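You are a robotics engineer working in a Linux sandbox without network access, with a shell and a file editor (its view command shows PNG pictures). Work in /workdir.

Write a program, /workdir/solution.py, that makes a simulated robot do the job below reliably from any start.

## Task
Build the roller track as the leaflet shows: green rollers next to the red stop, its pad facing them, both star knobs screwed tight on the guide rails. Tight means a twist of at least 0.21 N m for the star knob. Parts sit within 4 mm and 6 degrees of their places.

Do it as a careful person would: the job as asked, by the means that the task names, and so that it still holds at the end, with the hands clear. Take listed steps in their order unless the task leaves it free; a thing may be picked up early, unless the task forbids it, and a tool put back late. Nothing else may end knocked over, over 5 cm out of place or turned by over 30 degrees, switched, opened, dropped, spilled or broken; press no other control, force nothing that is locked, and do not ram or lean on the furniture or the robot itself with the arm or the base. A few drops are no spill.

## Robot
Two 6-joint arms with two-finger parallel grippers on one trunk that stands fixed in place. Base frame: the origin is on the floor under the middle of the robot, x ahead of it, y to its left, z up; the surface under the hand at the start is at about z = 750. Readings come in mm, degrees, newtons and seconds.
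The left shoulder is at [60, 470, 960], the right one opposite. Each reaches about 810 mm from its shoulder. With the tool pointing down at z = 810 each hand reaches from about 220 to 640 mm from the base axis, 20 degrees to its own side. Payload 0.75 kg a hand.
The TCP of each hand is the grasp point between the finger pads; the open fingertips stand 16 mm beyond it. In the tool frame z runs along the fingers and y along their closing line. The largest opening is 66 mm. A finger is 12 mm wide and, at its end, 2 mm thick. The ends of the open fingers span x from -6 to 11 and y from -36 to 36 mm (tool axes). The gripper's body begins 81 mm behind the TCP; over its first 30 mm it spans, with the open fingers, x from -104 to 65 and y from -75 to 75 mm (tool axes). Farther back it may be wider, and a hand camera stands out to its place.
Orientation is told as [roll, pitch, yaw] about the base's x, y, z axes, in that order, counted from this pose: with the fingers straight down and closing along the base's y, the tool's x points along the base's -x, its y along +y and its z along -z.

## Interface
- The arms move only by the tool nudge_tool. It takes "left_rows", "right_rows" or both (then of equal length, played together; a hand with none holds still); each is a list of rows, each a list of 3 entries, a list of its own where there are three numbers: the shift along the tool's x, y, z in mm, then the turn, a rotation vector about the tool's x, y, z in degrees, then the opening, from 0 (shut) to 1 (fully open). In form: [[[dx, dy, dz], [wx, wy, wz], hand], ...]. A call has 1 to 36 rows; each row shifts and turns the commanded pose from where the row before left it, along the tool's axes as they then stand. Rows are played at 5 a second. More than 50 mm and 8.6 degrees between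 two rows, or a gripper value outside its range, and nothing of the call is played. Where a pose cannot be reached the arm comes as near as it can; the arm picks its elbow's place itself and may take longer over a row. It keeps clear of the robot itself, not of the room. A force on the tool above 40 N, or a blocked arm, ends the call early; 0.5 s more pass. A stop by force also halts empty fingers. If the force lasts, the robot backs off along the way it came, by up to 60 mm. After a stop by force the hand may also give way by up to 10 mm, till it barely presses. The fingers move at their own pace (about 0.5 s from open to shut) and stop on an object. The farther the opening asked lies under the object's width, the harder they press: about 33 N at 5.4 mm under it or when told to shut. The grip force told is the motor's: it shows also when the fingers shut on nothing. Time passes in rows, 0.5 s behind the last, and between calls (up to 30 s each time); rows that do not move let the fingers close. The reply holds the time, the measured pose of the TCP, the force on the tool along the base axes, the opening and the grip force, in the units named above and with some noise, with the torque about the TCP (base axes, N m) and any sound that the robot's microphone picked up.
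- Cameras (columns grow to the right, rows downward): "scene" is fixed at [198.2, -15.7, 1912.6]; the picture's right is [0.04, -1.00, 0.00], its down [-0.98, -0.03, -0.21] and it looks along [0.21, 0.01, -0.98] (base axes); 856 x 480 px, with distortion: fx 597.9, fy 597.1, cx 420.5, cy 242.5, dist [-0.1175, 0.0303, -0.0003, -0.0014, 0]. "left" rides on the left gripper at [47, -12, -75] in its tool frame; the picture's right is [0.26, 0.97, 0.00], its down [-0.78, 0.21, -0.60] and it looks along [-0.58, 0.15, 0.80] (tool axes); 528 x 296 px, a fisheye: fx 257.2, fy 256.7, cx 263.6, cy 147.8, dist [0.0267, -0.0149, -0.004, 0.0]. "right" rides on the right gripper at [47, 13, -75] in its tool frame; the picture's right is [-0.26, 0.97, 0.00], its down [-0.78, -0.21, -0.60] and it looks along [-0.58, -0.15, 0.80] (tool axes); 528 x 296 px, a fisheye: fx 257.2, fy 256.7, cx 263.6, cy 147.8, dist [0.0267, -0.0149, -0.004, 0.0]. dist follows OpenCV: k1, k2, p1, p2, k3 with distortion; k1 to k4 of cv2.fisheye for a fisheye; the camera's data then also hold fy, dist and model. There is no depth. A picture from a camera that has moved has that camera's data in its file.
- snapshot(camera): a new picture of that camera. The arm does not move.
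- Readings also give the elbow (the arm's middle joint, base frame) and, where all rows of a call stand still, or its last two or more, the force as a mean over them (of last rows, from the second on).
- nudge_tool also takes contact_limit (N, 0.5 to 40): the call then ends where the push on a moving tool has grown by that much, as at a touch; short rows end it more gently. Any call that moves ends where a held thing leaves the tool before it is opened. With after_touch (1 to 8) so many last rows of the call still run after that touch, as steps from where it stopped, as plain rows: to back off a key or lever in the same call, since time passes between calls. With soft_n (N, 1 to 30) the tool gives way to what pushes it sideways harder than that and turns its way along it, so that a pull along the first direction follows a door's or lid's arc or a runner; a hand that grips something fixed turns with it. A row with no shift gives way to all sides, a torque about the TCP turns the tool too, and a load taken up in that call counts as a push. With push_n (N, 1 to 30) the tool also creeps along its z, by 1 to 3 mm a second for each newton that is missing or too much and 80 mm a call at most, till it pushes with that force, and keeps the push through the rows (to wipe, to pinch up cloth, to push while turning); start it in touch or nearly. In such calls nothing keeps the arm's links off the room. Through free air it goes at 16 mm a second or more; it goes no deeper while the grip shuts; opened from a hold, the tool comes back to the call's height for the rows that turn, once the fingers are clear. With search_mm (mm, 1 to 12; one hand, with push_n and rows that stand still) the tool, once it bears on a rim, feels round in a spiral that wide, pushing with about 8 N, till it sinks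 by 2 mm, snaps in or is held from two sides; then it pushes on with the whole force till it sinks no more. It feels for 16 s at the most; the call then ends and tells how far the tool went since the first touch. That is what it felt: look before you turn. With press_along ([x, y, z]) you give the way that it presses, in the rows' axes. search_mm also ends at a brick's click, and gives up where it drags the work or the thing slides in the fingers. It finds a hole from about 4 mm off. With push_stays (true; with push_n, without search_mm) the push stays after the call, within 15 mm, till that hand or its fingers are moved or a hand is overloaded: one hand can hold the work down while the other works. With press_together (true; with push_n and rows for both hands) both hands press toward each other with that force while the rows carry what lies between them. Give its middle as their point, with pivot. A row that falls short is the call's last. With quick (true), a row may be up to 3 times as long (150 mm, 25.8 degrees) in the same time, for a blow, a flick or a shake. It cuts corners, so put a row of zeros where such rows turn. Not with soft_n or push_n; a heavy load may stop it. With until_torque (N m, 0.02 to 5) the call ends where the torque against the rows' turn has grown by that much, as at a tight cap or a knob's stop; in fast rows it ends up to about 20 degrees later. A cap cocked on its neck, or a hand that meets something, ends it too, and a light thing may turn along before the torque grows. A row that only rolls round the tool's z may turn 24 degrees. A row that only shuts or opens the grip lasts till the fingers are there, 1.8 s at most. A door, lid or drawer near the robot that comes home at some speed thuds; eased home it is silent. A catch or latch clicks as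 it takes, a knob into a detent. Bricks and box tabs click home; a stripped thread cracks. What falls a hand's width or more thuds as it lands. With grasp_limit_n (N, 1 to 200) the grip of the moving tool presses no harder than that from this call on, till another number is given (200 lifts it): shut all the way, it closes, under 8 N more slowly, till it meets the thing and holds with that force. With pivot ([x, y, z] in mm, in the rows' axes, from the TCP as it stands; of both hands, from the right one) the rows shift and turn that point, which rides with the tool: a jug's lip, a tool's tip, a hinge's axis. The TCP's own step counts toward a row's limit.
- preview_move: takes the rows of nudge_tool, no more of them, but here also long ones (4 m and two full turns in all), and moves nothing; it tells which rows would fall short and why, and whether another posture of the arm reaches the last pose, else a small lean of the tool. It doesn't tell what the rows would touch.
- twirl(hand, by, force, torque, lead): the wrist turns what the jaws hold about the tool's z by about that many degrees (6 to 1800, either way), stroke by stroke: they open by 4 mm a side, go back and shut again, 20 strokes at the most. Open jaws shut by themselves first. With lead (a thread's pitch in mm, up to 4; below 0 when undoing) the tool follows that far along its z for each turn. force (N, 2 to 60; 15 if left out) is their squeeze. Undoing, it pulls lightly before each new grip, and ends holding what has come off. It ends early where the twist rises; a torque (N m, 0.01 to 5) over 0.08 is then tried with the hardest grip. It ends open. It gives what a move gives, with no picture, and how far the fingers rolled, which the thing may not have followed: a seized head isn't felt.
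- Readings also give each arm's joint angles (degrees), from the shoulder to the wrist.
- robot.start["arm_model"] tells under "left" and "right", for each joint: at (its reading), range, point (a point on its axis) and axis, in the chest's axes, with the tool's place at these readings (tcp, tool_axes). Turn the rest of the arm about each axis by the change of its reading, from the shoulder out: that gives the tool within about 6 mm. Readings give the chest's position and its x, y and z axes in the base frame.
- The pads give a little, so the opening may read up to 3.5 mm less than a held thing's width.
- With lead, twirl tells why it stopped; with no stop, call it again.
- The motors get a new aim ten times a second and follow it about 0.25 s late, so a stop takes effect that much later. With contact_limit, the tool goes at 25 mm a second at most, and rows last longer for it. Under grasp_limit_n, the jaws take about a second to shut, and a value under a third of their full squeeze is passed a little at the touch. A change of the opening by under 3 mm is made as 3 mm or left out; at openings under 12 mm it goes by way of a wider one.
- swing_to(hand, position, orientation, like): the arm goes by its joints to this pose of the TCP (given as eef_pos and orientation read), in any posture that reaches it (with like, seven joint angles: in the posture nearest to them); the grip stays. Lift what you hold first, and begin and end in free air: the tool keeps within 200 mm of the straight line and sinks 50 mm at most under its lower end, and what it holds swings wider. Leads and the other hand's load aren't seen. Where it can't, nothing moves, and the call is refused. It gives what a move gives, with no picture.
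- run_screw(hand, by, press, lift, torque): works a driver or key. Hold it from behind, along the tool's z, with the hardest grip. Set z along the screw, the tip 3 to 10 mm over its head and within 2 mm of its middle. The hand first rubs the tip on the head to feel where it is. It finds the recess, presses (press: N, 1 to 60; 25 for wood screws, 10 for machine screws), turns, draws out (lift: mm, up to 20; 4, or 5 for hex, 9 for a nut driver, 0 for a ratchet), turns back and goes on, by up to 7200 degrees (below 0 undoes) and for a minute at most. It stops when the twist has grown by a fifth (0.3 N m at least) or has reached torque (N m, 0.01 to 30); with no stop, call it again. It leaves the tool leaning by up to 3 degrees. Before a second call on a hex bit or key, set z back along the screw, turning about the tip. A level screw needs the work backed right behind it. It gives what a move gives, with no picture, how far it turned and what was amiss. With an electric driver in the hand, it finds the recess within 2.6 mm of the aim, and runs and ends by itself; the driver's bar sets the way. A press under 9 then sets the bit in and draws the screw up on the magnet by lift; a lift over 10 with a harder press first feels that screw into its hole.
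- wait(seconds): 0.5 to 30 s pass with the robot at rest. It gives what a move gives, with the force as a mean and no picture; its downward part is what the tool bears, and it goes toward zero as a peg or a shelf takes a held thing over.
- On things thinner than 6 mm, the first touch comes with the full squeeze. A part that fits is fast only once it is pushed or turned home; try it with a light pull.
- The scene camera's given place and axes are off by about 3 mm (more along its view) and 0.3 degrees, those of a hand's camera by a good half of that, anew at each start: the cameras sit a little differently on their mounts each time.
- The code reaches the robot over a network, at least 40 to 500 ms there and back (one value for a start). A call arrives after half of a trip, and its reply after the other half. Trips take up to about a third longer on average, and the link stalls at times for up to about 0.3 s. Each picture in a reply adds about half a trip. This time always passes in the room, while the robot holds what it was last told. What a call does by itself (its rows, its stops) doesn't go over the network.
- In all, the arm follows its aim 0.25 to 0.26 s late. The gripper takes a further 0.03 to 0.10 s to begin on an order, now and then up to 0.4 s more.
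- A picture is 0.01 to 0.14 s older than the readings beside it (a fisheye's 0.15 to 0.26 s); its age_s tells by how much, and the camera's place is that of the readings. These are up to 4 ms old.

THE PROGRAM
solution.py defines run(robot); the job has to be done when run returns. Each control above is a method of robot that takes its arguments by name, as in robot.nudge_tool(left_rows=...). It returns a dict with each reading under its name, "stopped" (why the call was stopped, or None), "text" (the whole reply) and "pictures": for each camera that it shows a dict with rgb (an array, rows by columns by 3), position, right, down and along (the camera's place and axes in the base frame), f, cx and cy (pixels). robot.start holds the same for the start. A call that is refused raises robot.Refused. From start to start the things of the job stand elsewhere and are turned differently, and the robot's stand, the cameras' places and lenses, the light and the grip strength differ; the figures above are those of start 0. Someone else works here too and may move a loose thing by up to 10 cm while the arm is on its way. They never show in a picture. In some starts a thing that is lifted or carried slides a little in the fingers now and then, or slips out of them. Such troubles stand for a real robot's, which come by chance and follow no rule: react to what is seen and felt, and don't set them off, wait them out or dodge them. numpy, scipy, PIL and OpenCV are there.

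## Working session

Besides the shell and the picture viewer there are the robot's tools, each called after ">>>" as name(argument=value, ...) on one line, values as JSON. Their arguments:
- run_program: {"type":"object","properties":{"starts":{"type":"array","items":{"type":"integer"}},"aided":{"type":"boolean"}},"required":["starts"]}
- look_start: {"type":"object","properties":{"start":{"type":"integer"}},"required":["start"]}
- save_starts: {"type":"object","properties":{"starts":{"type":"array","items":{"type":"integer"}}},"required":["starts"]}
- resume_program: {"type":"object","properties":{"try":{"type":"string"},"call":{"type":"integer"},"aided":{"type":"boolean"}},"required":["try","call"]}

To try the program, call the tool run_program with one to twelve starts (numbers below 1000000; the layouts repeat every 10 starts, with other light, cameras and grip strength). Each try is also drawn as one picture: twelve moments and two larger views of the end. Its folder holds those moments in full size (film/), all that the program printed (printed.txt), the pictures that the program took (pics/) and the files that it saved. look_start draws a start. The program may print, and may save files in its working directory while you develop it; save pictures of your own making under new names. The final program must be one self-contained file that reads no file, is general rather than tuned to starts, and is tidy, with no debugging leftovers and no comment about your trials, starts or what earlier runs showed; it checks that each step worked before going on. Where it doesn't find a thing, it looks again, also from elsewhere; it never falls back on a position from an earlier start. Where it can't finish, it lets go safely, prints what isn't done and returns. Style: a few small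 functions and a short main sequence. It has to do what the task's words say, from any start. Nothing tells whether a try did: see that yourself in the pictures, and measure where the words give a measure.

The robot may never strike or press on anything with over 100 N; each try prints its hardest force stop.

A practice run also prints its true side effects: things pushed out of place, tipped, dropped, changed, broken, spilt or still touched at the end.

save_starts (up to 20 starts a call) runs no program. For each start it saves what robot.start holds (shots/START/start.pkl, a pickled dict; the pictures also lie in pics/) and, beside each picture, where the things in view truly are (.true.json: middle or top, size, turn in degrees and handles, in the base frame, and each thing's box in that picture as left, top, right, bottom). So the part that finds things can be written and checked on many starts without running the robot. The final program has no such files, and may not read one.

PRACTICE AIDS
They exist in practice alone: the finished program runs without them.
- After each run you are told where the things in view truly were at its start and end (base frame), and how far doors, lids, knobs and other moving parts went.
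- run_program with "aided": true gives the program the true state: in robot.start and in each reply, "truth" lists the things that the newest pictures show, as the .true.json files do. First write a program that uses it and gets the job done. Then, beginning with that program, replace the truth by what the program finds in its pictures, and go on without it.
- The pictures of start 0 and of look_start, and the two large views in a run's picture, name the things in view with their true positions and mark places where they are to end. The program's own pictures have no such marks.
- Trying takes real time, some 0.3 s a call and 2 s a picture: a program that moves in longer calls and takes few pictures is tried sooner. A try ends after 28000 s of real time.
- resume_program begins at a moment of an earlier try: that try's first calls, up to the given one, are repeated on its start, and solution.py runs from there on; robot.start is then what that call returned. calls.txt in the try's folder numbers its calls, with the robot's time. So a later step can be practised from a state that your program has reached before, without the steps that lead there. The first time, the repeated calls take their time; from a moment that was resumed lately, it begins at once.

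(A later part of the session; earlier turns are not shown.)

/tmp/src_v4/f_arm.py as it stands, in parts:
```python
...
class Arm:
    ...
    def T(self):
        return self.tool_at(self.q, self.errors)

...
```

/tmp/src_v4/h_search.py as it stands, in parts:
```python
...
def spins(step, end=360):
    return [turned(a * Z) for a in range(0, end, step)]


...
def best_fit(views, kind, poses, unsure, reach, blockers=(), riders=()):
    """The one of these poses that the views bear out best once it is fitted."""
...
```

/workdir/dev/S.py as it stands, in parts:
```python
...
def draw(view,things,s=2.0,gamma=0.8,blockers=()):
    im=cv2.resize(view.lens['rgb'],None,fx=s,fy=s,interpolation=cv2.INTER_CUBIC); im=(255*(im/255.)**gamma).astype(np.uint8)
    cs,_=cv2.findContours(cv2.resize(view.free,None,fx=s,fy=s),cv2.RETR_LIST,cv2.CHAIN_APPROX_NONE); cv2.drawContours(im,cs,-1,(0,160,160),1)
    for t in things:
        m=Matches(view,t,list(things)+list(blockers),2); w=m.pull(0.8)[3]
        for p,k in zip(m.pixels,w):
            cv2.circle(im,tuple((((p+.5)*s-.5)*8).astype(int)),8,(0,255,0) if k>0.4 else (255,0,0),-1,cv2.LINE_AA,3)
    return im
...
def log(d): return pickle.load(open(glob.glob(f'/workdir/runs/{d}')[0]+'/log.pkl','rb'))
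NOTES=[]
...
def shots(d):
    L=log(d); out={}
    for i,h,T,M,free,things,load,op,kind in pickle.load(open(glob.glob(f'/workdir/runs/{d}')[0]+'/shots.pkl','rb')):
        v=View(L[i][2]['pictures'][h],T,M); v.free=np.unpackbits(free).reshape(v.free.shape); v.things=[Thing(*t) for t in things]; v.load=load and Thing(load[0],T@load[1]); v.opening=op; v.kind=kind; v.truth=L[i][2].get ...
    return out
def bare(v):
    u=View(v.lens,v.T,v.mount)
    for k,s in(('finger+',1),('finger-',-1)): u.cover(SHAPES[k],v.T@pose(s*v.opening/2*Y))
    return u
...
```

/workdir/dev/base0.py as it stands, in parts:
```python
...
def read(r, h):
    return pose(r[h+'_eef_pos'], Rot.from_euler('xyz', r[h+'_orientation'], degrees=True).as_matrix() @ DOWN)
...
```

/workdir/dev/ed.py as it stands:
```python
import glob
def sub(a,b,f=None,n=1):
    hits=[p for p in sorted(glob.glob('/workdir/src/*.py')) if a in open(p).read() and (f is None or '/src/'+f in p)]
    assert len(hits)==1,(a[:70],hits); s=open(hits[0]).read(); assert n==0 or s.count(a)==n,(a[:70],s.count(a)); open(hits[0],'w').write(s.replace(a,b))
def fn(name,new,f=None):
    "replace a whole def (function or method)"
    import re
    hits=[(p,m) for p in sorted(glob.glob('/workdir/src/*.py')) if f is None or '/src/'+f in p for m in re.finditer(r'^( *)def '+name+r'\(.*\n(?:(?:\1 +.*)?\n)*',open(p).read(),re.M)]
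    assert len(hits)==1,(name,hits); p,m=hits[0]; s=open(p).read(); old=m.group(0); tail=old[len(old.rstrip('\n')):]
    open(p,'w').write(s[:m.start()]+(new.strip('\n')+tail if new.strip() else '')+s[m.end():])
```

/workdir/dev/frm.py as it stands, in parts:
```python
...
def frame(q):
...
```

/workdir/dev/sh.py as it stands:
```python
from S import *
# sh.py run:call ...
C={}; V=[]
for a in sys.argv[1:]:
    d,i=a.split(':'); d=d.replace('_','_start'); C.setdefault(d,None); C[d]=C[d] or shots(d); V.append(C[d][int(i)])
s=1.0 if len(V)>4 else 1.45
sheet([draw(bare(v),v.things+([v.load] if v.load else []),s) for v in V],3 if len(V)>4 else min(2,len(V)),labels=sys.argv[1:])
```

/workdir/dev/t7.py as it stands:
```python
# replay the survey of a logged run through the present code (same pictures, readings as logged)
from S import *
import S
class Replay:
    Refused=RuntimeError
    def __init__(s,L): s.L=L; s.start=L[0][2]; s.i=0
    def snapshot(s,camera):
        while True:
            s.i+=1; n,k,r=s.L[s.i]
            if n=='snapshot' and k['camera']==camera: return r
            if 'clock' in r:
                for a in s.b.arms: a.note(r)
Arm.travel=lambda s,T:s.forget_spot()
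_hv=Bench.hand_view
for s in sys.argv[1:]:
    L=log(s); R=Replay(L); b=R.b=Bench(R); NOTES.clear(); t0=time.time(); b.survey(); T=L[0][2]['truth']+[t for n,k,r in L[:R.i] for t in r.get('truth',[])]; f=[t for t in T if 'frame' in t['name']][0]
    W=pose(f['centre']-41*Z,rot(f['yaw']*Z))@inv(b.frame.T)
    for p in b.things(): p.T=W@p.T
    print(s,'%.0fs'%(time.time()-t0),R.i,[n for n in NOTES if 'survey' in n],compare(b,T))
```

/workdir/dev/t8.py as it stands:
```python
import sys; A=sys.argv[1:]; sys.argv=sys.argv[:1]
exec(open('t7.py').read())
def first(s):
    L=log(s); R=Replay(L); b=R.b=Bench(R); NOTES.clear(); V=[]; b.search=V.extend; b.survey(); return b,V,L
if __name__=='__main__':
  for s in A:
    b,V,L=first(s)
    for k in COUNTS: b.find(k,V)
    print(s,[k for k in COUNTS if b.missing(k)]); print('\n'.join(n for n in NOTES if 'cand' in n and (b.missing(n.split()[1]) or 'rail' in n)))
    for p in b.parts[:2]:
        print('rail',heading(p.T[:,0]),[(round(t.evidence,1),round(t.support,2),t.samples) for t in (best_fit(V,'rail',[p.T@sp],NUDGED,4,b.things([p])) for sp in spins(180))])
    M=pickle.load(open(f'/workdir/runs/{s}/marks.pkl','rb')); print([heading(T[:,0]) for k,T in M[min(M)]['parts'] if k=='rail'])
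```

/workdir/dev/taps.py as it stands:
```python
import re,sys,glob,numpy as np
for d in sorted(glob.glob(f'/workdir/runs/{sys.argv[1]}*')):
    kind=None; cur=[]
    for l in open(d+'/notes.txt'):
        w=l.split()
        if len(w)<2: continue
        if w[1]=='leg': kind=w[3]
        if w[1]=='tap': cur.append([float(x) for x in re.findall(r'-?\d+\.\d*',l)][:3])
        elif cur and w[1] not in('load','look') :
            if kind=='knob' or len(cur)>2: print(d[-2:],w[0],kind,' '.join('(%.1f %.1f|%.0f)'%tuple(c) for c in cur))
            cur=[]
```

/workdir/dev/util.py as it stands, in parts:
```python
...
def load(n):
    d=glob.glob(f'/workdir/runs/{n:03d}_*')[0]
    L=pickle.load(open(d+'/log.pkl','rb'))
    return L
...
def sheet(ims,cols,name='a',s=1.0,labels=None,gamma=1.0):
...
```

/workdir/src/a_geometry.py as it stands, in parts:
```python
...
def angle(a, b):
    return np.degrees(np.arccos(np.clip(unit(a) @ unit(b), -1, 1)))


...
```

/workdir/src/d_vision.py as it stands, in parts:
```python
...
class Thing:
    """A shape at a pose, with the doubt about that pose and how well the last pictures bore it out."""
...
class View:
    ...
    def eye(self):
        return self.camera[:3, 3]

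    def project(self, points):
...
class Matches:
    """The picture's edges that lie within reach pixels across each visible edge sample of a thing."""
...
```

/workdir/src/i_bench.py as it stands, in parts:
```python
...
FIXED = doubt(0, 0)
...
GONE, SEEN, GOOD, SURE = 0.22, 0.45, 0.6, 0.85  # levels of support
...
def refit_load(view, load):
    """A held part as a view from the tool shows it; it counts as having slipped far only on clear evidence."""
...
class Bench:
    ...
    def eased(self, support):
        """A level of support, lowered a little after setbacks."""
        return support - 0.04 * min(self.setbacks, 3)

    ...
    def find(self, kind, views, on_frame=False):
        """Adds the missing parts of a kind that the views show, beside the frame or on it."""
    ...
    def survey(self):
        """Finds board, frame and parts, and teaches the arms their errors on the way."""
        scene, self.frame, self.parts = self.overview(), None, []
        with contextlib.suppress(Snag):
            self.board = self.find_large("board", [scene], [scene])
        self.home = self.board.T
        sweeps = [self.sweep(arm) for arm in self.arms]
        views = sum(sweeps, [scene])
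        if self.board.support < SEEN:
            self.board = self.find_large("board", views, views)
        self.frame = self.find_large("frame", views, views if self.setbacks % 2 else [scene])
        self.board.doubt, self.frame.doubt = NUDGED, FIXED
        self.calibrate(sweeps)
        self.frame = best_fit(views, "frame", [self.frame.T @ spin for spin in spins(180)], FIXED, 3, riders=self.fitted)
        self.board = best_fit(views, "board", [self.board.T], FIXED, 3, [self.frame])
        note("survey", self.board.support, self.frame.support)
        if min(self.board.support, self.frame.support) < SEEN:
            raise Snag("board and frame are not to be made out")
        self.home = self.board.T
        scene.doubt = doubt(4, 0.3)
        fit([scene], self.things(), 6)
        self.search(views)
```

```bash
cd /workdir/dev; python3 - <<'E'
from ed import *
sub("if min(self.board.support, self.frame.support) < SEEN:","if min(self.board.support, self.frame.support - 0.07) < self.eased(GOOD):")
E
./py <<'E'
sys.argv=['x']; exec(open('t8.py').read())
for s in ('017_start34','017_start37','017_start32','008_start20'):
    b,V,L=first(s); print(s,[(round(float(t.evidence)),round(float(t.support),2)) for t in (best_fit(V,'frame',[b.frame.T@sp],FIXED,3) for sp in spins(180))])
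# in-hand knob fits with the new doubt, starting from the planned grasp
for d,ii in (('37',(442,445)),('55',(368,371)),('38',(261,288,489)),('32',(581,584)),('30',(463,466))):
    SS=shots('017_start'+d); M=pickle.load(open(f'/workdir/runs/017_start{d}/marks.pkl','rb'))
    for i in ii:
        m=M[max(k for k in M if k<i)]; h=[a['held'] for a in m['arms'] if a['held']][0]; v=bare(SS[i]); T=v.T; v.T=np.eye(4); NOTES.clear()
        r=refit_load(v,Thing('knob',h[2])); t=max((t for t in SS[i].truth if 'knob' in t['name']),key=lambda t:t['centre'][2]); print(d,i,' | '.join(NOTES),'tilt %.0f'%angle((T@r.T)[:3,2],Z),t['tilt'])
E
./go 11
```

```text
017_start34 [(1834, 0.79), (1549, 0.68)]
017_start37 [(1540, 0.78), (1289, 0.65)]
017_start32 [(1490, 0.78), (1230, 0.67)]
008_start20 [(1733, 0.77), (1431, 0.67)]
37 442   load [-0.82  0.16 -0.06 -4.33 -0.    7.53] 0.81 116 tilt 0 2
37 445   load [-0.91  0.19  0.04 -4.09  0.03  7.14] 0.82 116 tilt 9 8
55 368   load [-0.18  0.15  0.57 -4.88  0.06  8.47] 0.84 109 tilt 1 2
55 371   load [-0.16  0.11  0.53 -4.74  0.11  8.22] 0.80 109 tilt 28 28
38 261   load [-1.46 -0.34  3.53  0.27  0.91 -0.21] 0.83 129 tilt 91 99
38 288   slip? [-2.62 -0.27  0.72  1.38 24.81 -0.29] 0.91 0.49 |   load [-2.62 -0.27  0.72  1.38 24.81 -0.29] 0.91 120 tilt 65 64
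38 489   slip? [  5.35   0.09 -13.72   7.24 -23.98  11.62] 0.35 0.22 |   load [ 0.21  0.01  0.97  0.64 -0.53 -0.01] 0.22 117 tilt 1 32
32 581   slip? [ -1.14   0.33  -4.37  -1.12 -23.74   1.73] 0.73 0.65 |   load [-0.06  0.05 -2.31 -0.88 -0.07  1.69] 0.65 108 tilt 1 11
32 584   load [ 0.08 -0.21 -2.51 -1.63 -0.03  2.78] 0.82 106 tilt 10 5
30 463   slip? [-0.34 -0.15  2.45 -4.17  0.1  -4.28] 0.63 0.63 |   load [-0.34 -0.15  2.45 -4.17  0.1  -4.28] 0.63 118 tilt 1 2
30 466   slip? [-0.14 -0.12  1.85 -4.56  0.7  -4.35] 0.59 0.59 |   load [-0.14 -0.12  1.85 -4.56  0.7  -4.35] 0.59 118 tilt 1 1
```

>>> run_program(starts=[60,61,62,63,64,65,66,67,68,69], aided=true)

```text
start 60: the program ran to its end; ended at 1035 s after 493 calls; force stops 0; side effects: none; picture: runs/018_start60/film.png
truly, at the start (base frame, mm): blue track frame middle [425.0, -20.0, 803.0], turned -90.0 degrees; steel roller middle [365.0, 244.0, 777.0], turned -90.0 degrees; steel roller middle [365.0, 374.0, 777.0], turned -90.0 degrees; steel roller middle [525.0, 244.0, 777.0], turned -90.0 degrees; steel roller middle [499.0, 428.0, 777.0], turned 12.0 degrees; green brake roller middle [365.0, 309.0, 777.0], turned -90.0 degrees; green brake roller middle [525.0, 309.0, 777.0], turned -90.0 degrees; red end stop middle [538.0, -445.0, 792.0], turned -60.0 degrees; yellow guide rail middle [445.0, -256.0, 772.0], turned -180.0 degrees; yellow guide rail middle [445.0, -322.0, 772.0], turned -180.0 degrees; star knob middle [325.0, -410.0, 775.0], turned 90.0 degrees; star knob middle [331.0, -489.0, 766.0], turned -6.0 degrees; roller track board middle [445.0, -20.0, 762.0], turned -90.0 degrees; leaflet middle [753.0, 27.0, 883.0], turned -90.0 degrees
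truly, at the end (base frame, mm): blue track frame middle [412.0, -22.0, 803.0], turned -90.0 degrees; steel roller middle [414.0, -28.0, 805.0], turned -90.0 degrees; steel roller middle [414.0, 76.0, 805.0], turned 90.0 degrees; steel roller middle [414.0, 24.0, 805.0], turned -90.0 degrees; steel roller middle [414.0, 127.0, 805.0], turned 90.0 degrees; green brake roller middle [413.0, -132.0, 805.0], turned 90.0 degrees; green brake roller middle [413.0, -80.0, 805.0], turned -90.0 degrees; red end stop middle [413.0, -174.0, 822.0], turned -90.0 degrees; yellow guide rail middle [333.0, -23.0, 822.0], turned -90.0 degrees; yellow guide rail middle [493.0, -21.0, 822.0], turned -90.0 degrees; star knob middle [492.0, 8.0, 845.0], turned -39.0 degrees; star knob middle [332.0, 8.0, 845.0], turned 33.0 degrees

start 61: the program ran to its end; ended at 1297 s after 649 calls; force stops 0; side effects: none; picture: runs/018_start61/film.png
truly, at the start (base frame, mm): blue track frame middle [521.0, 4.0, 803.0], turned 81.0 degrees; steel roller middle [465.0, 244.0, 777.0], turned -90.0 degrees; steel roller middle [471.0, 571.0, 765.0], turned -114.0 degrees; steel roller middle [625.0, 244.0, 777.0], turned -90.0 degrees; steel roller middle [549.0, 491.0, 765.0], turned -53.0 degrees; green brake roller middle [465.0, 309.0, 777.0], turned -90.0 degrees; green brake roller middle [625.0, 309.0, 777.0], turned -90.0 degrees; red end stop middle [627.0, -478.0, 780.0], turned -95.0 degrees; yellow guide rail middle [545.0, -256.0, 772.0], turned -180.0 degrees; yellow guide rail middle [545.0, -322.0, 772.0], turned -180.0 degrees; star knob middle [460.0, -373.0, 775.0], turned 1.0 degrees; star knob middle [485.0, -446.0, 775.0], turned 0.0 degrees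; roller track board middle [545.0, -20.0, 762.0], turned -90.0 degrees
truly, at the end (base frame, mm): blue track frame middle [501.0, 2.0, 803.0], turned 81.0 degrees; steel roller middle [478.0, -146.0, 805.0], turned 81.0 degrees; steel roller middle [504.0, 8.0, 805.0], turned 81.0 degrees; steel roller middle [486.0, -94.0, 805.0], turned 81.0 degrees; steel roller middle [495.0, -43.0, 805.0], turned 80.0 degrees; green brake roller middle [512.0, 59.0, 805.0], turned -99.0 degrees; green brake roller middle [521.0, 110.0, 805.0], turned -99.0 degrees; red end stop middle [527.0, 152.0, 822.0], turned 81.0 degrees; yellow guide rail middle [423.0, 16.0, 822.0], turned 81.0 degrees; yellow guide rail middle [581.0, -10.0, 822.0], turned 81.0 degrees; star knob middle [575.0, -40.0, 845.0], turned 118.0 degrees; star knob middle [418.0, -14.0, 845.0], turned -49.0 degrees

start 62: the program ran to its end; ended at 1095 s after 514 calls; force stops 0; side effects: none; picture: runs/018_start62/film.png
truly, at the start (base frame, mm): blue track frame middle [442.0, 42.0, 803.0], turned -55.0 degrees; steel roller middle [365.0, 294.0, 777.0], turned -90.0 degrees; steel roller middle [368.0, 483.0, 776.0], turned 150.0 degrees; steel roller middle [525.0, 294.0, 777.0], turned -90.0 degrees; steel roller middle [525.0, 424.0, 777.0], turned -90.0 degrees; green brake roller middle [365.0, 359.0, 777.0], turned -90.0 degrees; green brake roller middle [525.0, 359.0, 777.0], turned -90.0 degrees; red end stop middle [526.0, -477.0, 766.0], turned 90.0 degrees; yellow guide rail middle [445.0, -206.0, 772.0], turned -180.0 degrees; yellow guide rail middle [445.0, -272.0, 772.0], turned -180.0 degrees; star knob middle [321.0, -472.0, 763.0], turned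 51.0 degrees; star knob middle [374.0, -325.0, 775.0], turned 147.0 degrees; roller track board middle [445.0, 30.0, 762.0], turned -90.0 degrees
truly, at the end (base frame, mm): blue track frame middle [443.0, 43.0, 803.0], turned -55.0 degrees; steel roller middle [446.0, 38.0, 805.0], turned -55.0 degrees; steel roller middle [355.0, 165.0, 805.0], turned 125.0 degrees; steel roller middle [415.0, 80.0, 805.0], turned 125.0 degrees; steel roller middle [387.0, 125.0, 805.0], turned 125.0 degrees; green brake roller middle [476.0, -5.0, 805.0], turned 125.0 degrees; green brake roller middle [505.0, -47.0, 805.0], turned -55.0 degrees; red end stop middle [529.0, -82.0, 822.0], turned -55.0 degrees; yellow guide rail middle [377.0, -2.0, 822.0], turned -55.0 degrees; yellow guide rail middle [508.0, 89.0, 822.0], turned -55.0 degrees; star knob middle [360.0, 22.0, 845.0], turned -65.0 degrees; star knob middle [491.0, 114.0, 845.0], turned 57.0 degrees
truly, parts that move: bottom left locker door turns from 0 (shut) to 100 (open) degrees: 0 at the start, 0 to 0 on the way, 0 at the end; middle left locker door turns from 0 (shut) to 100 (open) degrees: 0 at the start, 0 to 0 on the way, 0 at the end

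start 63: the program ran to its end; ended at 1317 s after 693 calls; force stops 0; side effects: none; picture: runs/018_start63/film.png
truly, at the start (base frame, mm): blue track frame middle [561.0, 34.0, 803.0], turned 79.0 degrees; steel roller middle [465.0, 294.0, 777.0], turned -90.0 degrees; steel roller middle [504.0, 477.0, 777.0], turned -89.0 degrees; steel roller middle [625.0, 294.0, 777.0], turned -90.0 degrees; steel roller middle [694.0, 469.0, 777.0], turned 3.0 degrees; green brake roller middle [465.0, 359.0, 777.0], turned -90.0 degrees; green brake roller middle [625.0, 359.0, 777.0], turned -90.0 degrees; red end stop middle [700.0, -321.0, 792.0], turned -89.0 degrees; yellow guide rail middle [545.0, -206.0, 772.0], turned -180.0 degrees; yellow guide rail middle [545.0, -272.0, 772.0], turned -180.0 degrees; star knob middle [432.0, -392.0, 775.0], turned 126.0 degrees; star knob middle [493.0, -330.0, 775.0], turned 3.0 degrees; roller track board middle [545.0, 30.0, 762.0], turned -90.0 degrees
truly, at the end (base frame, mm): blue track frame middle [544.0, 30.0, 803.0], turned 79.0 degrees; steel roller middle [516.0, -117.0, 805.0], turned -101.0 degrees; steel roller middle [536.0, -16.0, 805.0], turned -101.0 degrees; steel roller middle [526.0, -66.0, 805.0], turned 79.0 degrees; steel roller middle [547.0, 35.0, 805.0], turned 79.0 degrees; green brake roller middle [557.0, 87.0, 805.0], turned -101.0 degrees; green brake roller middle [567.0, 138.0, 805.0], turned -101.0 degrees; red end stop middle [573.0, 179.0, 822.0], turned 78.0 degrees; yellow guide rail middle [466.0, 47.0, 822.0], turned 79.0 degrees; yellow guide rail middle [622.0, 15.0, 822.0], turned 79.0 degrees; star knob middle [460.0, 17.0, 845.0], turned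 -114.0 degrees; star knob middle [617.0, -15.0, 845.0], turned -95.0 degrees

start 64: the program ran to its end; ended at 1992 s after 895 calls; force stops 0; side effects: none; picture: runs/018_start64/film.png
truly, at the start (base frame, mm): blue track frame middle [474.0, -40.0, 803.0], turned -89.0 degrees; steel roller middle [365.0, 244.0, 777.0], turned -90.0 degrees; steel roller middle [466.0, 522.0, 765.0], turned 59.0 degrees; steel roller middle [525.0, 244.0, 777.0], turned -90.0 degrees; steel roller middle [569.0, 561.0, 765.0], turned -73.0 degrees; green brake roller middle [365.0, 309.0, 777.0], turned -90.0 degrees; green brake roller middle [525.0, 309.0, 777.0], turned -90.0 degrees; red end stop middle [562.0, -516.0, 760.0], turned 98.0 degrees; yellow guide rail middle [445.0, -256.0, 772.0], turned -180.0 degrees; yellow guide rail middle [445.0, -322.0, 772.0], turned -180.0 degrees; star knob middle [275.0, -362.0, 775.0], turned 2.0 degrees; star knob middle [366.0, -432.0, 775.0], turned -128.0 degrees; roller track board middle [445.0, -20.0, 762.0], turned -90.0 degrees
truly, at the end (base frame, mm): blue track frame middle [454.0, -42.0, 803.0], turned -90.0 degrees; steel roller middle [453.0, 108.0, 805.0], turned 90.0 degrees; steel roller middle [455.0, -49.0, 805.0], turned -90.0 degrees; steel roller middle [454.0, 56.0, 805.0], turned -90.0 degrees; steel roller middle [455.0, 3.0, 805.0], turned -90.0 degrees; green brake roller middle [455.0, -152.0, 805.0], turned 90.0 degrees; green brake roller middle [456.0, -100.0, 805.0], turned 91.0 degrees; red end stop middle [457.0, -194.0, 822.0], turned -89.0 degrees; yellow guide rail middle [534.0, -43.0, 822.0], turned -89.0 degrees; yellow guide rail middle [374.0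, -43.0, 822.0], turned -90.0 degrees; star knob middle [534.0, -12.0, 845.0], turned 141.0 degrees; star knob middle [374.0, -13.0, 845.0], turned -158.0 degrees
truly, parts that move: middle left locker door turns from 0 (shut) to 100 (open) degrees: 0 at the start, 0 to 0 on the way, 0 at the end; bottom left locker door turns from 0 (shut) to 100 (open) degrees: 0 at the start, 0 to 0 on the way, 0 at the end

start 65: the program ran to its end; ended at 958 s after 511 calls; force stops 0; side effects: none; picture: runs/018_start65/film.png
truly, at the start (base frame, mm): blue track frame middle [425.0, -20.0, 803.0], turned -90.0 degrees; steel roller middle [291.0, 149.0, 777.0], turned -1.0 degrees; steel roller middle [365.0, 374.0, 777.0], turned -90.0 degrees; steel roller middle [525.0, 244.0, 777.0], turned -90.0 degrees; steel roller middle [525.0, 374.0, 777.0], turned -90.0 degrees; green brake roller middle [365.0, 309.0, 777.0], turned -90.0 degrees; green brake roller middle [525.0, 309.0, 777.0], turned -90.0 degrees; red end stop middle [605.0, -397.0, 792.0], turned 66.0 degrees; yellow guide rail middle [445.0, -256.0, 772.0], turned -180.0 degrees; yellow guide rail middle [445.0, -322.0, 772.0], turned -180.0 degrees; star knob middle [318.0, -444.0, 775.0], turned 165.0 degrees; star knob middle [393.0, -383.0, 775.0], turned 24.0 degrees; roller track board middle [445.0, -20.0, 762.0], turned -90.0 degrees
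truly, at the end (base frame, mm): blue track frame middle [411.0, -24.0, 803.0], turned -91.0 degrees; steel roller middle [412.0, -31.0, 805.0], turned 89.0 degrees; steel roller middle [414.0, 74.0, 805.0], turned 89.0 degrees; steel roller middle [413.0, 22.0, 805.0], turned -91.0 degrees; steel roller middle [414.0, 125.0, 805.0], turned -91.0 degrees; green brake roller middle [410.0, -134.0, 805.0], turned 89.0 degrees; green brake roller middle [411.0, -82.0, 805.0], turned -91.0 degrees; red end stop middle [407.0, -177.0, 822.0], turned -91.0 degrees; yellow guide rail middle [330.0, -23.0, 822.0], turned -91.0 degrees; yellow guide rail middle [491.0, -25.0, 822.0], turned -91.0 degrees; star knob middle [331.0, 7.0, 845.0], turned 140.0 degrees; star knob middle [491.0, 4.0, 845.0], turned -85.0 degrees

start 66: the program ran to its end; ended at 1004 s after 465 calls; force stops 0; side effects: none; picture: runs/018_start66/film.png
truly, at the start (base frame, mm): blue track frame middle [425.0, 30.0, 803.0], turned -90.0 degrees; steel roller middle [365.0, 294.0, 777.0], turned -90.0 degrees; steel roller middle [373.0, 563.0, 765.0], turned 97.0 degrees; steel roller middle [525.0, 294.0, 777.0], turned -90.0 degrees; steel roller middle [525.0, 424.0, 777.0], turned -90.0 degrees; green brake roller middle [365.0, 359.0, 777.0], turned -90.0 degrees; green brake roller middle [525.0, 359.0, 777.0], turned -90.0 degrees; red end stop middle [596.0, -413.0, 792.0], turned -172.0 degrees; yellow guide rail middle [445.0, -206.0, 772.0], turned -180.0 degrees; yellow guide rail middle [445.0, -272.0, 772.0], turned -180.0 degrees; star knob middle [305.0, -401.0, 775.0], turned -161.0 degrees; star knob middle [399.0, -321.0, 775.0], turned -83.0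 degrees; roller track board middle [445.0, 30.0, 762.0], turned -90.0 degrees
truly, at the end (base frame, mm): blue track frame middle [409.0, 28.0, 803.0], turned -90.0 degrees; steel roller middle [410.0, 22.0, 805.0], turned 90.0 degrees; steel roller middle [411.0, 178.0, 805.0], turned 89.0 degrees; steel roller middle [411.0, 74.0, 805.0], turned -90.0 degrees; steel roller middle [410.0, 126.0, 805.0], turned -90.0 degrees; green brake roller middle [410.0, -82.0, 805.0], turned 90.0 degrees; green brake roller middle [410.0, -30.0, 805.0], turned -90.0 degrees; red end stop middle [410.0, -124.0, 822.0], turned -90.0 degrees; yellow guide rail middle [330.0, 29.0, 822.0], turned -90.0 degrees; yellow guide rail middle [490.0, 28.0, 822.0], turned -90.0 degrees; star knob middle [329.0, 59.0, 845.0], turned 138.0 degrees; star knob middle [489.0, 58.0, 845.0], turned 143.0 degrees

start 67: the program ran to its end; ended at 1226 s after 606 calls; force stops 1, the hardest at 42 N; side effects: track knob0 on the floor; picture: runs/018_start67/film.png
truly, at the start (base frame, mm): blue track frame middle [425.0, -20.0, 803.0], turned -90.0 degrees; steel roller middle [365.0, 244.0, 777.0], turned -90.0 degrees; steel roller middle [365.0, 374.0, 777.0], turned -90.0 degrees; steel roller middle [596.0, 159.0, 777.0], turned 173.0 degrees; steel roller middle [525.0, 374.0, 777.0], turned -90.0 degrees; green brake roller middle [365.0, 309.0, 777.0], turned -90.0 degrees; green brake roller middle [525.0, 309.0, 777.0], turned -90.0 degrees; red end stop middle [515.0, -401.0, 792.0], turned -90.0 degrees; yellow guide rail middle [445.0, -256.0, 772.0], turned -180.0 degrees; yellow guide rail middle [445.0, -322.0, 772.0], turned -180.0 degrees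; star knob middle [268.0, -465.0, 775.0], turned 146.0 degrees; star knob middle [335.0, -392.0, 775.0], turned 92.0 degrees; roller track board middle [445.0, -20.0, 762.0], turned -90.0 degrees
truly, at the end (base frame, mm): blue track frame middle [405.0, -27.0, 803.0], turned -90.0 degrees; steel roller middle [406.0, 20.0, 805.0], turned 90.0 degrees; steel roller middle [406.0, 72.0, 805.0], turned 90.0 degrees; steel roller middle [405.0, -33.0, 805.0], turned 90.0 degrees; steel roller middle [405.0, 124.0, 805.0], turned -90.0 degrees; green brake roller middle [403.0, -136.0, 805.0], turned 90.0 degrees; green brake roller middle [406.0, -85.0, 805.0], turned -90.0 degrees; red end stop middle [402.0, -179.0, 822.0], turned -90.0 degrees; yellow guide rail middle [325.0, -26.0, 822.0], turned -91.0 degrees; yellow guide rail middle [485.0, -26.0, 822.0], turned -90.0 degrees; star knob middle [560.0, -2436.0, 16.0], turned -150.0 degrees; star knob middle [485.0, 3.0, 845.0], turned -82.0 degrees
truly, parts that move: middle left locker door turns from 0 (shut) to 100 (open) degrees: 0 at the start, 0 to 0 on the way, 0 at the end; bottom left locker door turns from 0 (shut) to 100 (open) degrees: 0 at the start, 0 to 0 on the way, 0 at the end

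start 68: the program ran to its end; ended at 1159 s after 568 calls; force stops 0; side effects: none; picture: runs/018_start68/film.png
truly, at the start (base frame, mm): blue track frame middle [487.0, 64.0, 803.0], turned 87.0 degrees; steel roller middle [365.0, 294.0, 777.0], turned -90.0 degrees; steel roller middle [405.0, 586.0, 765.0], turned -125.0 degrees; steel roller middle [525.0, 294.0, 777.0], turned -90.0 degrees; steel roller middle [576.0, 585.0, 765.0], turned -125.0 degrees; green brake roller middle [365.0, 359.0, 777.0], turned -90.0 degrees; green brake roller middle [525.0, 359.0, 777.0], turned -90.0 degrees; red end stop middle [460.0, -436.0, 780.0], turned -81.0 degrees; yellow guide rail middle [445.0, -206.0, 772.0], turned -180.0 degrees; yellow guide rail middle [445.0, -272.0, 772.0], turned -180.0 degrees; star knob middle [357.0, -492.0, 763.0], turned 107.0 degrees; star knob middle [379.0, -344.0, 775.0], turned -126.0 degrees; roller track board middle [445.0, 30.0, 762.0], turned -90.0 degrees; leaflet middle [773.0, -35.0, 883.0], turned -97.0 degrees
truly, at the end (base frame, mm): blue track frame middle [470.0, 64.0, 803.0], turned 87.0 degrees; steel roller middle [464.0, -86.0, 805.0], turned 87.0 degrees; steel roller middle [469.0, 18.0, 805.0], turned 87.0 degrees; steel roller middle [466.0, -34.0, 805.0], turned -93.0 degrees; steel roller middle [471.0, 70.0, 805.0], turned -93.0 degrees; green brake roller middle [474.0, 122.0, 805.0], turned 87.0 degrees; green brake roller middle [475.0, 174.0, 805.0], turned -93.0 degrees; red end stop middle [476.0, 216.0, 822.0], turned 87.0 degrees; yellow guide rail middle [390.0, 68.0, 822.0], turned 87.0 degrees; yellow guide rail middle [549.0, 60.0, 822.0], turned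 87.0 degrees; star knob middle [388.0, 38.0, 845.0], turned 22.0 degrees; star knob middle [548.0, 30.0, 845.0], turned 37.0 degrees
truly, parts that move: bottom left locker door turns from 0 (shut) to 100 (open) degrees: 0 at the start, 0 to 0 on the way, 0 at the end; middle left locker door turns from 0 (shut) to 100 (open) degrees: 0 at the start, 0 to 0 on the way, 0 at the end

start 69: the program ran to its end; ended at 1200 s after 501 calls; force stops 0; side effects: none; picture: runs/018_start69/film.png
truly, at the start (base frame, mm): blue track frame middle [404.0, -24.0, 803.0], turned 80.0 degrees; steel roller middle [365.0, 244.0, 777.0], turned -90.0 degrees; steel roller middle [326.0, 512.0, 765.0], turned -91.0 degrees; steel roller middle [525.0, 244.0, 777.0], turned -90.0 degrees; steel roller middle [596.0, 441.0, 775.0], turned 9.0 degrees; green brake roller middle [365.0, 309.0, 777.0], turned -90.0 degrees; green brake roller middle [520.0, 344.0, 777.0], turned 3.0 degrees; red end stop middle [527.0, -457.0, 792.0], turned -56.0 degrees; yellow guide rail middle [445.0, -256.0, 772.0], turned -180.0 degrees; yellow guide rail middle [445.0, -322.0, 772.0], turned -180.0 degrees; star knob middle [288.0, -467.0, 775.0], turned 64.0 degrees; star knob middle [409.0, -479.0, 763.0], turned -53.0 degrees; roller track board middle [445.0, -20.0, 762.0], turned -90.0 degrees
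truly, at the end (base frame, mm): blue track frame middle [376.0, -32.0, 803.0], turned 78.0 degrees; steel roller middle [346.0, -178.0, 805.0], turned 78.0 degrees; steel roller middle [379.0, -26.0, 805.0], turned 78.0 degrees; steel roller middle [357.0, -128.0, 805.0], turned -102.0 degrees; steel roller middle [368.0, -77.0, 805.0], turned 78.0 degrees; green brake roller middle [389.0, 25.0, 805.0], turned 78.0 degrees; green brake roller middle [399.0, 76.0, 805.0], turned 78.0 degrees; red end stop middle [408.0, 117.0, 822.0], turned 78.0 degrees; yellow guide rail middle [454.0, -47.0, 822.0], turned 78.0 degrees; yellow guide rail middle [298.0, -15.0, 822.0], turned 78.0 degrees; star knob middle [291.0, -45.0, 845.0], turned 21.0 degrees; star knob middle [448.0, -77.0, 845.0], turned 83.0 degrees
truly, parts that move: middle left locker door turns from 0 (shut) to 100 (open) degrees: 0 at the start, 0 to 0 on the way, 0 at the end
```

```bash
cd /workdir/runs; for d in 018*; do echo == $d; grep -E 'SNAG|UNDONE|Error|survey|END' $d/notes.txt | cut -c1-140; done; cd ../dev; python3 taps.py 018; ./nt 018_start67 440 540
```

```text
== 018_start60
28 survey 0.79 0.81
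229 SNAG knob
463 UNDONE []
493 END 1034.50
== 018_start61
30 survey 0.83 0.81
60 SNAG a steel roller is not to be found
89 SNAG steel
148 SNAG stop
177 SNAG steel
617 UNDONE []
649 END 1297.10
== 018_start62
31 survey 0.86 0.79
513 UNDONE []
514 END 1095.30
== 018_start63
30 survey 0.82 0.81
45 SNAG stopped in row 9 (left hand): the held thing left the tool; the commanded pose is now the measured one
108 SNAG steel
314 SNAG the part is not plainly in its place
344 SNAG the part is not plainly in its place
659 UNDONE []
693 END 1316.50
== 018_start64
29 survey 0.93 0.78
104 SNAG a steel roller is not to be found
143 SNAG a steel roller is not to be found
148 SNAG right hand out of reach, approached as far as the arm can
204 SNAG the part is not plainly in its place
319 SNAG stop
354 SNAG stop
400 SNAG stop
445 SNAG stop
486 SNAG stop
531 SNAG stop
578 SNAG stop
864 UNDONE []
895 END 1992.40
== 018_start65
30 survey 0.88 0.80
109 SNAG the part is not plainly in its place
478 UNDONE []
511 END 957.50
== 018_start66
32 survey 0.94 0.83
430 UNDONE []
465 END 1003.90
== 018_start67
30 survey 0.93 0.81
417 SNAG stopped in row 2 (right hand): the force on the tool passed its limit at 42 N (the readings are from after the stop); the commanded
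443 SNAG knob
455 SNAG right hand out of reach, approached as far as the arm can
467 SNAG right hand out of reach, approached as far as the arm can
482 SNAG knob
492 SNAG there is no place to lay a part aside
497 SNAG right hand out of reach, approached as far as the arm can
508 SNAG there is no place to lay a part aside
513 SNAG right hand out of reach, approached as far as the arm can
518 SNAG right hand out of reach, approached as far as the arm can
523 SNAG right hand out of reach, approached as far as the arm can
528 SNAG right hand out of reach, approached as far as the arm can
533 SNAG right hand out of reach, approached as far as the arm can
538 SNAG right hand out of reach, approached as far as the arm can
541 SNAG right hand out of reach, approached as far as the arm can
546 SNAG right hand out of reach, approached as far as the arm can
557 SNAG there is no place to lay a part aside
567 SNAG there is no place to lay a part aside
572 SNAG right hand out of reach, approached as far as the arm can
572 UNDONE ['knob']
606 END 1225.90
== 018_start68
31 survey 0.85 0.76
197 SNAG stop
417 SNAG knob
449 SNAG knob
536 UNDONE []
568 END 1159.30
== 018_start69
30 survey 0.76 0.79
471 UNDONE []
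501 END 1200.30
60 344 knob (-0.9 0.6|-1)
60 415 knob (-0.7 1.1|0)
61 443 rail (2.1 3.1|33) (0.9 2.8|33) (3.4 0.4|32) (2.9 4.1|32) (-2.8 0.5|24) (-2.2 0.3|8)
61 498 knob (-0.2 -0.1|0)
61 568 knob (-0.3 -0.4|-0)
62 367 knob (-0.8 1.1|0)
62 462 knob (0.2 -1.8|6) (1.1 -1.2|6) (1.1 -3.1|6) (-0.8 0.9|0)
63 435 rail (2.7 2.4|32) (-1.0 0.9|26) (-1.6 0.2|10)
63 485 knob (-0.1 -0.1|1)
63 559 knob (-0.2 3.6|6) (-0.6 1.0|2)
64 698 rail (-0.1 2.1|32) (-1.0 -0.1|26) (-0.8 -0.1|11)
64 745 knob (-0.3 0.9|0)
64 816 knob (1.0 1.1|4) (-0.3 2.7|4) (0.2 -1.3|-1)
65 304 rail (1.3 0.9|30) (-0.5 2.2|30) (2.3 0.4|30) (1.3 3.3|30) (-1.8 -1.9|26) (-0.6 -0.1|10)
65 358 knob (-1.1 0.4|-0)
65 430 knob (1.6 1.1|5) (-0.1 2.5|5) (0.1 -1.1|-1)
66 313 knob (-0.9 0.3|-0)
66 382 knob (-0.8 1.4|-1)
67 360 knob (1.4 0.1|6) (-1.2 -0.6|1)
68 349 knob (0.3 -0.1|0)
68 485 knob (1.4 -1.1|6) (-1.1 0.0|0)
69 349 knob (2.5 0.6|6) (-0.5 2.2|6) (-0.0 -0.9|2)
69 420 knob (-0.9 0.1|-0)
442 at grasp [ 0.1 1.5 0 0.4 0.4 0.8]
443 closed 13.30 30
443 SNAG knob
455 SNAG right hand out of reach, approached as far as the arm can
467 SNAG right hand out of reach, approached as far as the arm can
480 again board [-1.2 1 0 0 0 0.3] 0.63
480 again frame [-0.2 0.5 0 0 0 0 ] 0.78
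480 cand knob [ 195 -566 777.] 0.23 127
480 cand knob [224 462 770.] 0.69 33
480 cand knob [ 264 -673 764.] 0.28 34
480 cand knob [ 327 -712 759.] 0.24 47
480 cand knob [ 295 -717 761.] 0.36 52
480 cand knob [ 197 -164 770.] 0.37 48
480 cand knob [ 595 -650 771.] 0.73 29
480 cand knob [ 463 -127 782.] 0.71 7
480 cand knob [193 -62 772.] 0.32 34
480 cand knob [193 42 765.] 0.32 31
480 MARK 10
480 choose knob 31.07 1
480 choose knob 20.60 2
480 leg right knob 33 [ 595 -650 771.] [ 507 -357 776.]
482 look knob [-1.6 3.7 -0.6 -9.9 9.4 4 ] 0.24 67 arm [ 0 -0.2 0.1]
482 SNAG knob
492 again board [-0.7 0.7 0 0 0 0 ] 0.81
492 again frame [-0.9 -1.2 0 0 0 0 ] 0.80
492 cand knob [ 232 -584 781.] 0.38 21
492 cand knob [ 609 -633 757.] 0.25 160
492 cand knob [224 462 770.] 0.70 32
492 cand knob [ 320 -505 776.] 0.06 39
492 cand knob [ 198 -171 772.] 0.51 29
492 cand knob [ 490 -508 772.] 0.47 87
492 cand knob [ 466 -135 769.] 0.76 9
492 MARK 10
492 choose knob inf 0
492 choose knob inf 0
492 SNAG there is no place to lay a part aside
497 SNAG right hand out of reach, approached as far as the arm can
508 again board [ 0.2 -0.3 0 0 0 0 ] 0.80
508 again frame [0 0.4 0 0 0 0.1] 0.75
508 MARK 10
508 choose knob inf 0
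508 choose knob inf 0
508 SNAG there is no place to lay a part aside
513 SNAG right hand out of reach, approached as far as the arm can
518 SNAG right hand out of reach, approached as far as the arm can
523 SNAG right hand out of reach, approached as far as the arm can
528 SNAG right hand out of reach, approached as far as the arm can
533 SNAG right hand out of reach, approached as far as the arm can
538 SNAG right hand out of reach, approached as far as the arm can
```

View /workdir/runs/018_start67/film.png

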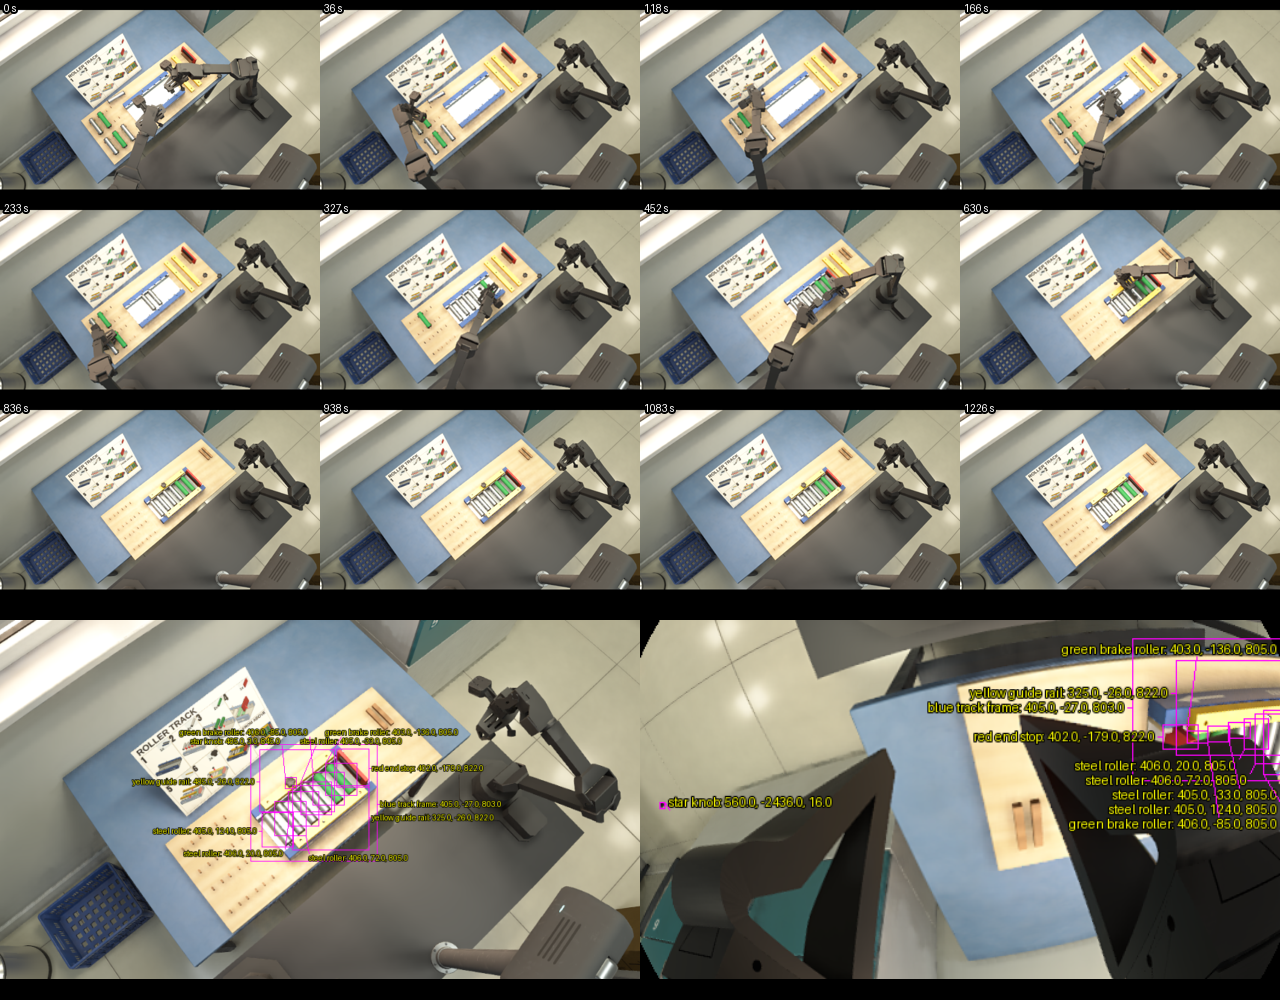

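```bash
cd /workdir/dev; grep -E ' slide|slid ' ../runs/018_start67/notes.txt | cut -c1-150; ./nt 018_start67 336 345;  ./nt 018_start67 408 443; ./py <<'E'
L=log('018_start67')
for i in list(range(412,420))+list(range(434,447))+[455,467]:
    n,k,r=L[i]
    if 'clock' in r: print(i,len(k.get('right_rows',[])),np.array(r['right_eef_pos']),np.array(r['right_joint angles']),np.array(r['right_force']),r['right_opening'],[(t['centre'],t['tilt']) for t in r['truth'] if 'knob' in t['name'] and t['centre'][2]<840],r['stopped'] and r['stopped'][:40])
E
python3 sh.py 018_67:413 018_67:415 018_67:435 018_67:437
```

```text
252 slide [445.9 -18.8] [ 382. -140.] [np.float64(-124.17337588530253), np.float64(127.99699498325212)]
270   slid [ 3.5 6.6 -0.4 -0.1 0.1 -0.1] [285.2 -6.3 817.8] [ 284.2 -261.5 814.4]
271   slid [-0.2 0.3 -0.4 -0.1 0.1 -0. ] [281.4 -12.7 817.6] [ 280.7 -267.8 815. ]
572 slide [ 389.8 -132.5] [433.9 -16.4] [np.float64(-124.17337588530253), np.float64(127.99699498325212)]
592   slid [-2.9 -6.8 0. -0. -0.1 -0.8] [324.2 96.8 818.4] [ 321.8 -157.5 814.6]
593   slid [-1.3 -1.3 0. -0. -0.1 -0.7] [325.4 102.3 818.6] [ 323.7 -152.4 814.8]
338 look rail [ 0.1 0.5 0.4 -0.2 -0.2 0 ] 0.85 199 arm [ 0 0 -0.2]
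338 placed [0 1.1 0.3 -0.1 -0.3 0 ]
338 MARK 9
338 choose knob 9.80 1
338 leg right knob 33 [ 275 -510 776.] [ 441 -108 851.]
340 look knob [ 0.5 5 -0.2 0 0 0.3] 0.97 79 arm [0 -0.3 -0.1]
342 look knob [ 0.1 0.5 1.2 0 0 0 ] 0.97 121 arm [ 0.1 0 -0.2]
344 at grasp [-0.5 0.6 0.2 -0.1 -0.3 0 ]
345 closed 31.70 33
409 MARK 10
409 choose knob 15.19 1
409 leg right knob 30 [ 202 -584 776.] [ 281 -108 851.]
411 look knob [ 4.8 4.6 0.1 -11.1 -4.2 -5.8] 0.61 72 arm [-0.3 0 0 ]
413 look knob [ -2.1 -1.4 -0.6 -14.7 -6.2 -2.5] 0.66 107 arm [0 0.1 0.1]
417 STOPPED nudge_tool stopped in row 2 (right hand): the force on the tool passed its limit at 42 N (the readings are from after the stop); the comma
417 SNAG stopped in row 2 (right hand): the force on the tool passed its limit at 42 N (the readings are from after the stop); the commanded pose is n
435 again board [ 0.2 0.5 0 0 0 0.1] 0.78
435 again frame [ 1.3 0.3 0 0 0 -0.2] 0.79
435 confirm knob [ 0.5 2.3 3.1 11.6 6 10.5] 0.61 164
435 MARK 10
435 choose knob 12.59 1
435 leg right knob 30 [ 205 -579 779.] [ 282 -107 851.]
437 look knob [ 0.9 -1 -0.1 -9.4 -5.8 -7.3] 0.80 64 arm [-0.1 0.1 0 ]
439 look knob [-0.6 0.8 0.3 -2.3 -1.3 1.8] 0.46 126 arm [0 -0.1 0 ]
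442 at grasp [ 0.1 1.5 0 0.4 0.4 0.8]
443 closed 13.30 30
443 SNAG knob
412 6 [ 230.8 -564.   820.8] [ -0.5  10.9   0.  141.5 -32.4  59.8  26.5] [ 1.9 -0.1  4.9] 40.0 [([208.0, -579.0, 775.0], 0)] None
414 4 [ 225.8 -563.6  804.7] [  8.2  17.3   0.  145.2 -43.3  58.1  54.7] [1.3 0.4 3.6] 40.0 [([208.0, -579.0, 775.0], 0)] None
415 2 [ 224.  -563.6  805.2] [  8.2  17.1   0.  145.5 -43.3  58.   54.8] [ 7.8  0.5 -8.3] 40.0 [([208.0, -579.0, 775.0], 0)] None
416 4 [ 218.8 -576.5  791.9] [  5.7  20.    0.  146.9 -48.3  54.6  57.6] [ 5.5  7.8 21.3] 38.5 [([208.0, -579.0, 775.0], 0)] None
417 2 [ 218.8 -577.   792.2] [  6.1  20.2   0.  147.1 -49.   54.8  58.1] [-0.9  0.1  5.9] 38.9 [([208.0, -579.0, 775.0], 0)] stopped in row 2 (right hand): the force
418 0 [ 218.8 -577.   792.3] [  6.1  20.2   0.  147.1 -49.   54.8  58.1] [-1.1  0.6  7.1] 38.9 [([208.0, -579.0, 775.0], 0)] None
419 0 [ 219.  -577.2  792.6] [  6.1  20.2   0.  147.1 -49.   54.8  58.1] [-1.8  0.6  6.9] 38.9 [([208.0, -579.0, 775.0], 0)] None
434 11 [ 184.1 -469.9 1064. ] [  0.7 -45.5   0.  125.7  -0.5  99.7   0.8] [ 0.2 -1.1 -6. ] 49.3 [([208.0, -579.0, 775.0], 0)] None
436 9 [ 239.8 -526.8  911.2] [  9.4   4.6   0.  130.8 -25.4  89.   20.2] [-7.3 -1.1  1.3] 65.9 [([208.0, -579.0, 775.0], 0)] None
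438 7 [ 234.7 -558.8  815.8] [  5.1  22.4   0.  135.  -33.6  70.4  41.6] [2.4 1.6 4.8] 40.0 [([208.0, -579.0, 775.0], 0)] None
440 3 [ 227.5 -564.1  804. ] [  5.5  24.    0.  137.4 -36.7  66.9  46.8] [3.  0.8 5. ] 40.0 [([208.0, -579.0, 775.0], 0)] None
441 4 [ 215.3 -575.5  790.1] [  3.7  26.4   0.  139.9 -40.5  62.9  49.1] [5.2 2.7 7.1] 39.6 [([208.0, -579.0, 775.0], 0)] None
442 2 [ 215.4 -575.8  789.8] [  3.5  26.4   0.  139.8 -40.4  62.8  48.5] [-4.5  8.  10.8] 39.6 [([208.0, -579.0, 775.0], 0)] None
443 1 [ 214.8 -579.9  790.5] [  2.6  26.4   0.  139.7 -41.   63.   49.6] [-1.4 -0.2  6.6] 13.3 [([223.0, -579.0, 778.0], 42)] None
444 0 [ 214.9 -579.9  790.4] [  2.6  26.4   0.  139.7 -41.   63.   49.6] [-1.7  0.4  6.8] 13.0 [([224.0, -580.0, 778.0], 42)] None
445 0 [ 215.  -579.9  790.4] [  2.6  26.4   0.  139.7 -41.   63.   49.6] [-1.1  1.4  7.4] 13.0 [([224.0, -580.0, 778.0], 42)] None
446 0 [ 215.1 -579.9  790.4] [  2.6  26.4   0.  139.7 -41.   63.   49.6] [-1.2  0.6  7.5] 13.0 [([224.0, -580.0, 778.0], 42)] None
455 31 [ 120.8 -508.8  962.2] [ -9.6 -40.    0.  146.   -8.1  96.2  38.5] [ 6.4 -3.   1.2] 23.0 [([560.0, -2436.0, 16.0], 90)] None
467 36 [ 109.7 -542.8  944.8] [-54.7 -32.9   0.  145.4  -0.4  89.9  65.7] [ 4.  -6.9  0. ] 33.1 [([560.0, -2436.0, 16.0], 90)] NoneTraceback (most recent call last):
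  File "/workdir/dev/sh.py", line 5, in <module>
    d,i=a.split(':'); d=d.replace('_','_start'); C.setdefault(d,None); C[d]=C[d] or shots(d); V.append(C[d][int(i)])
                                                                                                       ~~~~^^^^^^^^
KeyError: 415
```

```bash
cd /workdir/dev; python3 sh.py 018_67:411 018_67:413 018_67:437 018_67:439; ./py <<'E'
for i in (411,413,437,439):
    v=shots('018_start67')[i]; print([(t.T[:3,3],angle(t.T[:3,2],Z)) for t in v.things if t.kind=='knob' and t.T[2,3]<800])
M=pickle.load(open('/workdir/runs/018_start67/marks.pkl','rb'))
for i in sorted(M)[:1]+[409]: print(i,[(T[:3,3],angle(T[:3,2],Z)) for k,T in M[i]['parts'] if k=='knob'])
sys.argv=['x']; exec(open('t8.py').read())
b,V,L=first('018_start67')
for k in ('rail','stop','green','knob'): b.find(k,V)
print([n for n in NOTES if 'knob' in n]); ks=[p for p in b.parts if p.kind=='knob']; print([angle(p.T[:3,2],Z) for p in ks])
k=min(ks,key=lambda p:p.T[0,3]); ims=[]
for v in V:
    if len(Matches(v,k,[],0).points):
        im=draw(v,[k],4,gamma=0.6); c=(v.project(k.T[:3,3])*4).astype(int); ims.append(np.pad(im,((200,200),(200,200),(0,0)))[c[1]+50:c[1]+350,c[0]+50:c[0]+350])
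sheet(ims,4,name='b')
E
```

```text
[(array([ 206.81, -579.76,  776.14]), np.float64(60.219213484024074))]
[(array([ 204.72, -581.2 ,  775.59]), np.float64(60.784679259760026))]
[(array([ 206.12, -579.84,  778.59]), np.float64(60.062044195932316))]
[(array([ 205.53, -579.03,  778.89]), np.float64(60.142052826823885))]
30 [(array([ 335.12, -389.14,  774.98]), np.float64(0.1571119304275583)), (array([ 262.14, -463.65,  775.19]), np.float64(60.117863370452675))]
409 [(array([ 440.64, -108.2 ,  851.08]), np.float64(0.06745269867988948)), (array([ 202.03, -584.34,  776.  ]), np.float64(60.20383072813657))]
['  cand knob [ 335. -389.  775.] 0.99 242', '  cand knob [ 262. -464.  775.] 0.89 132']
[np.float64(0.1571119304275583), np.float64(60.117863370452675)]
```

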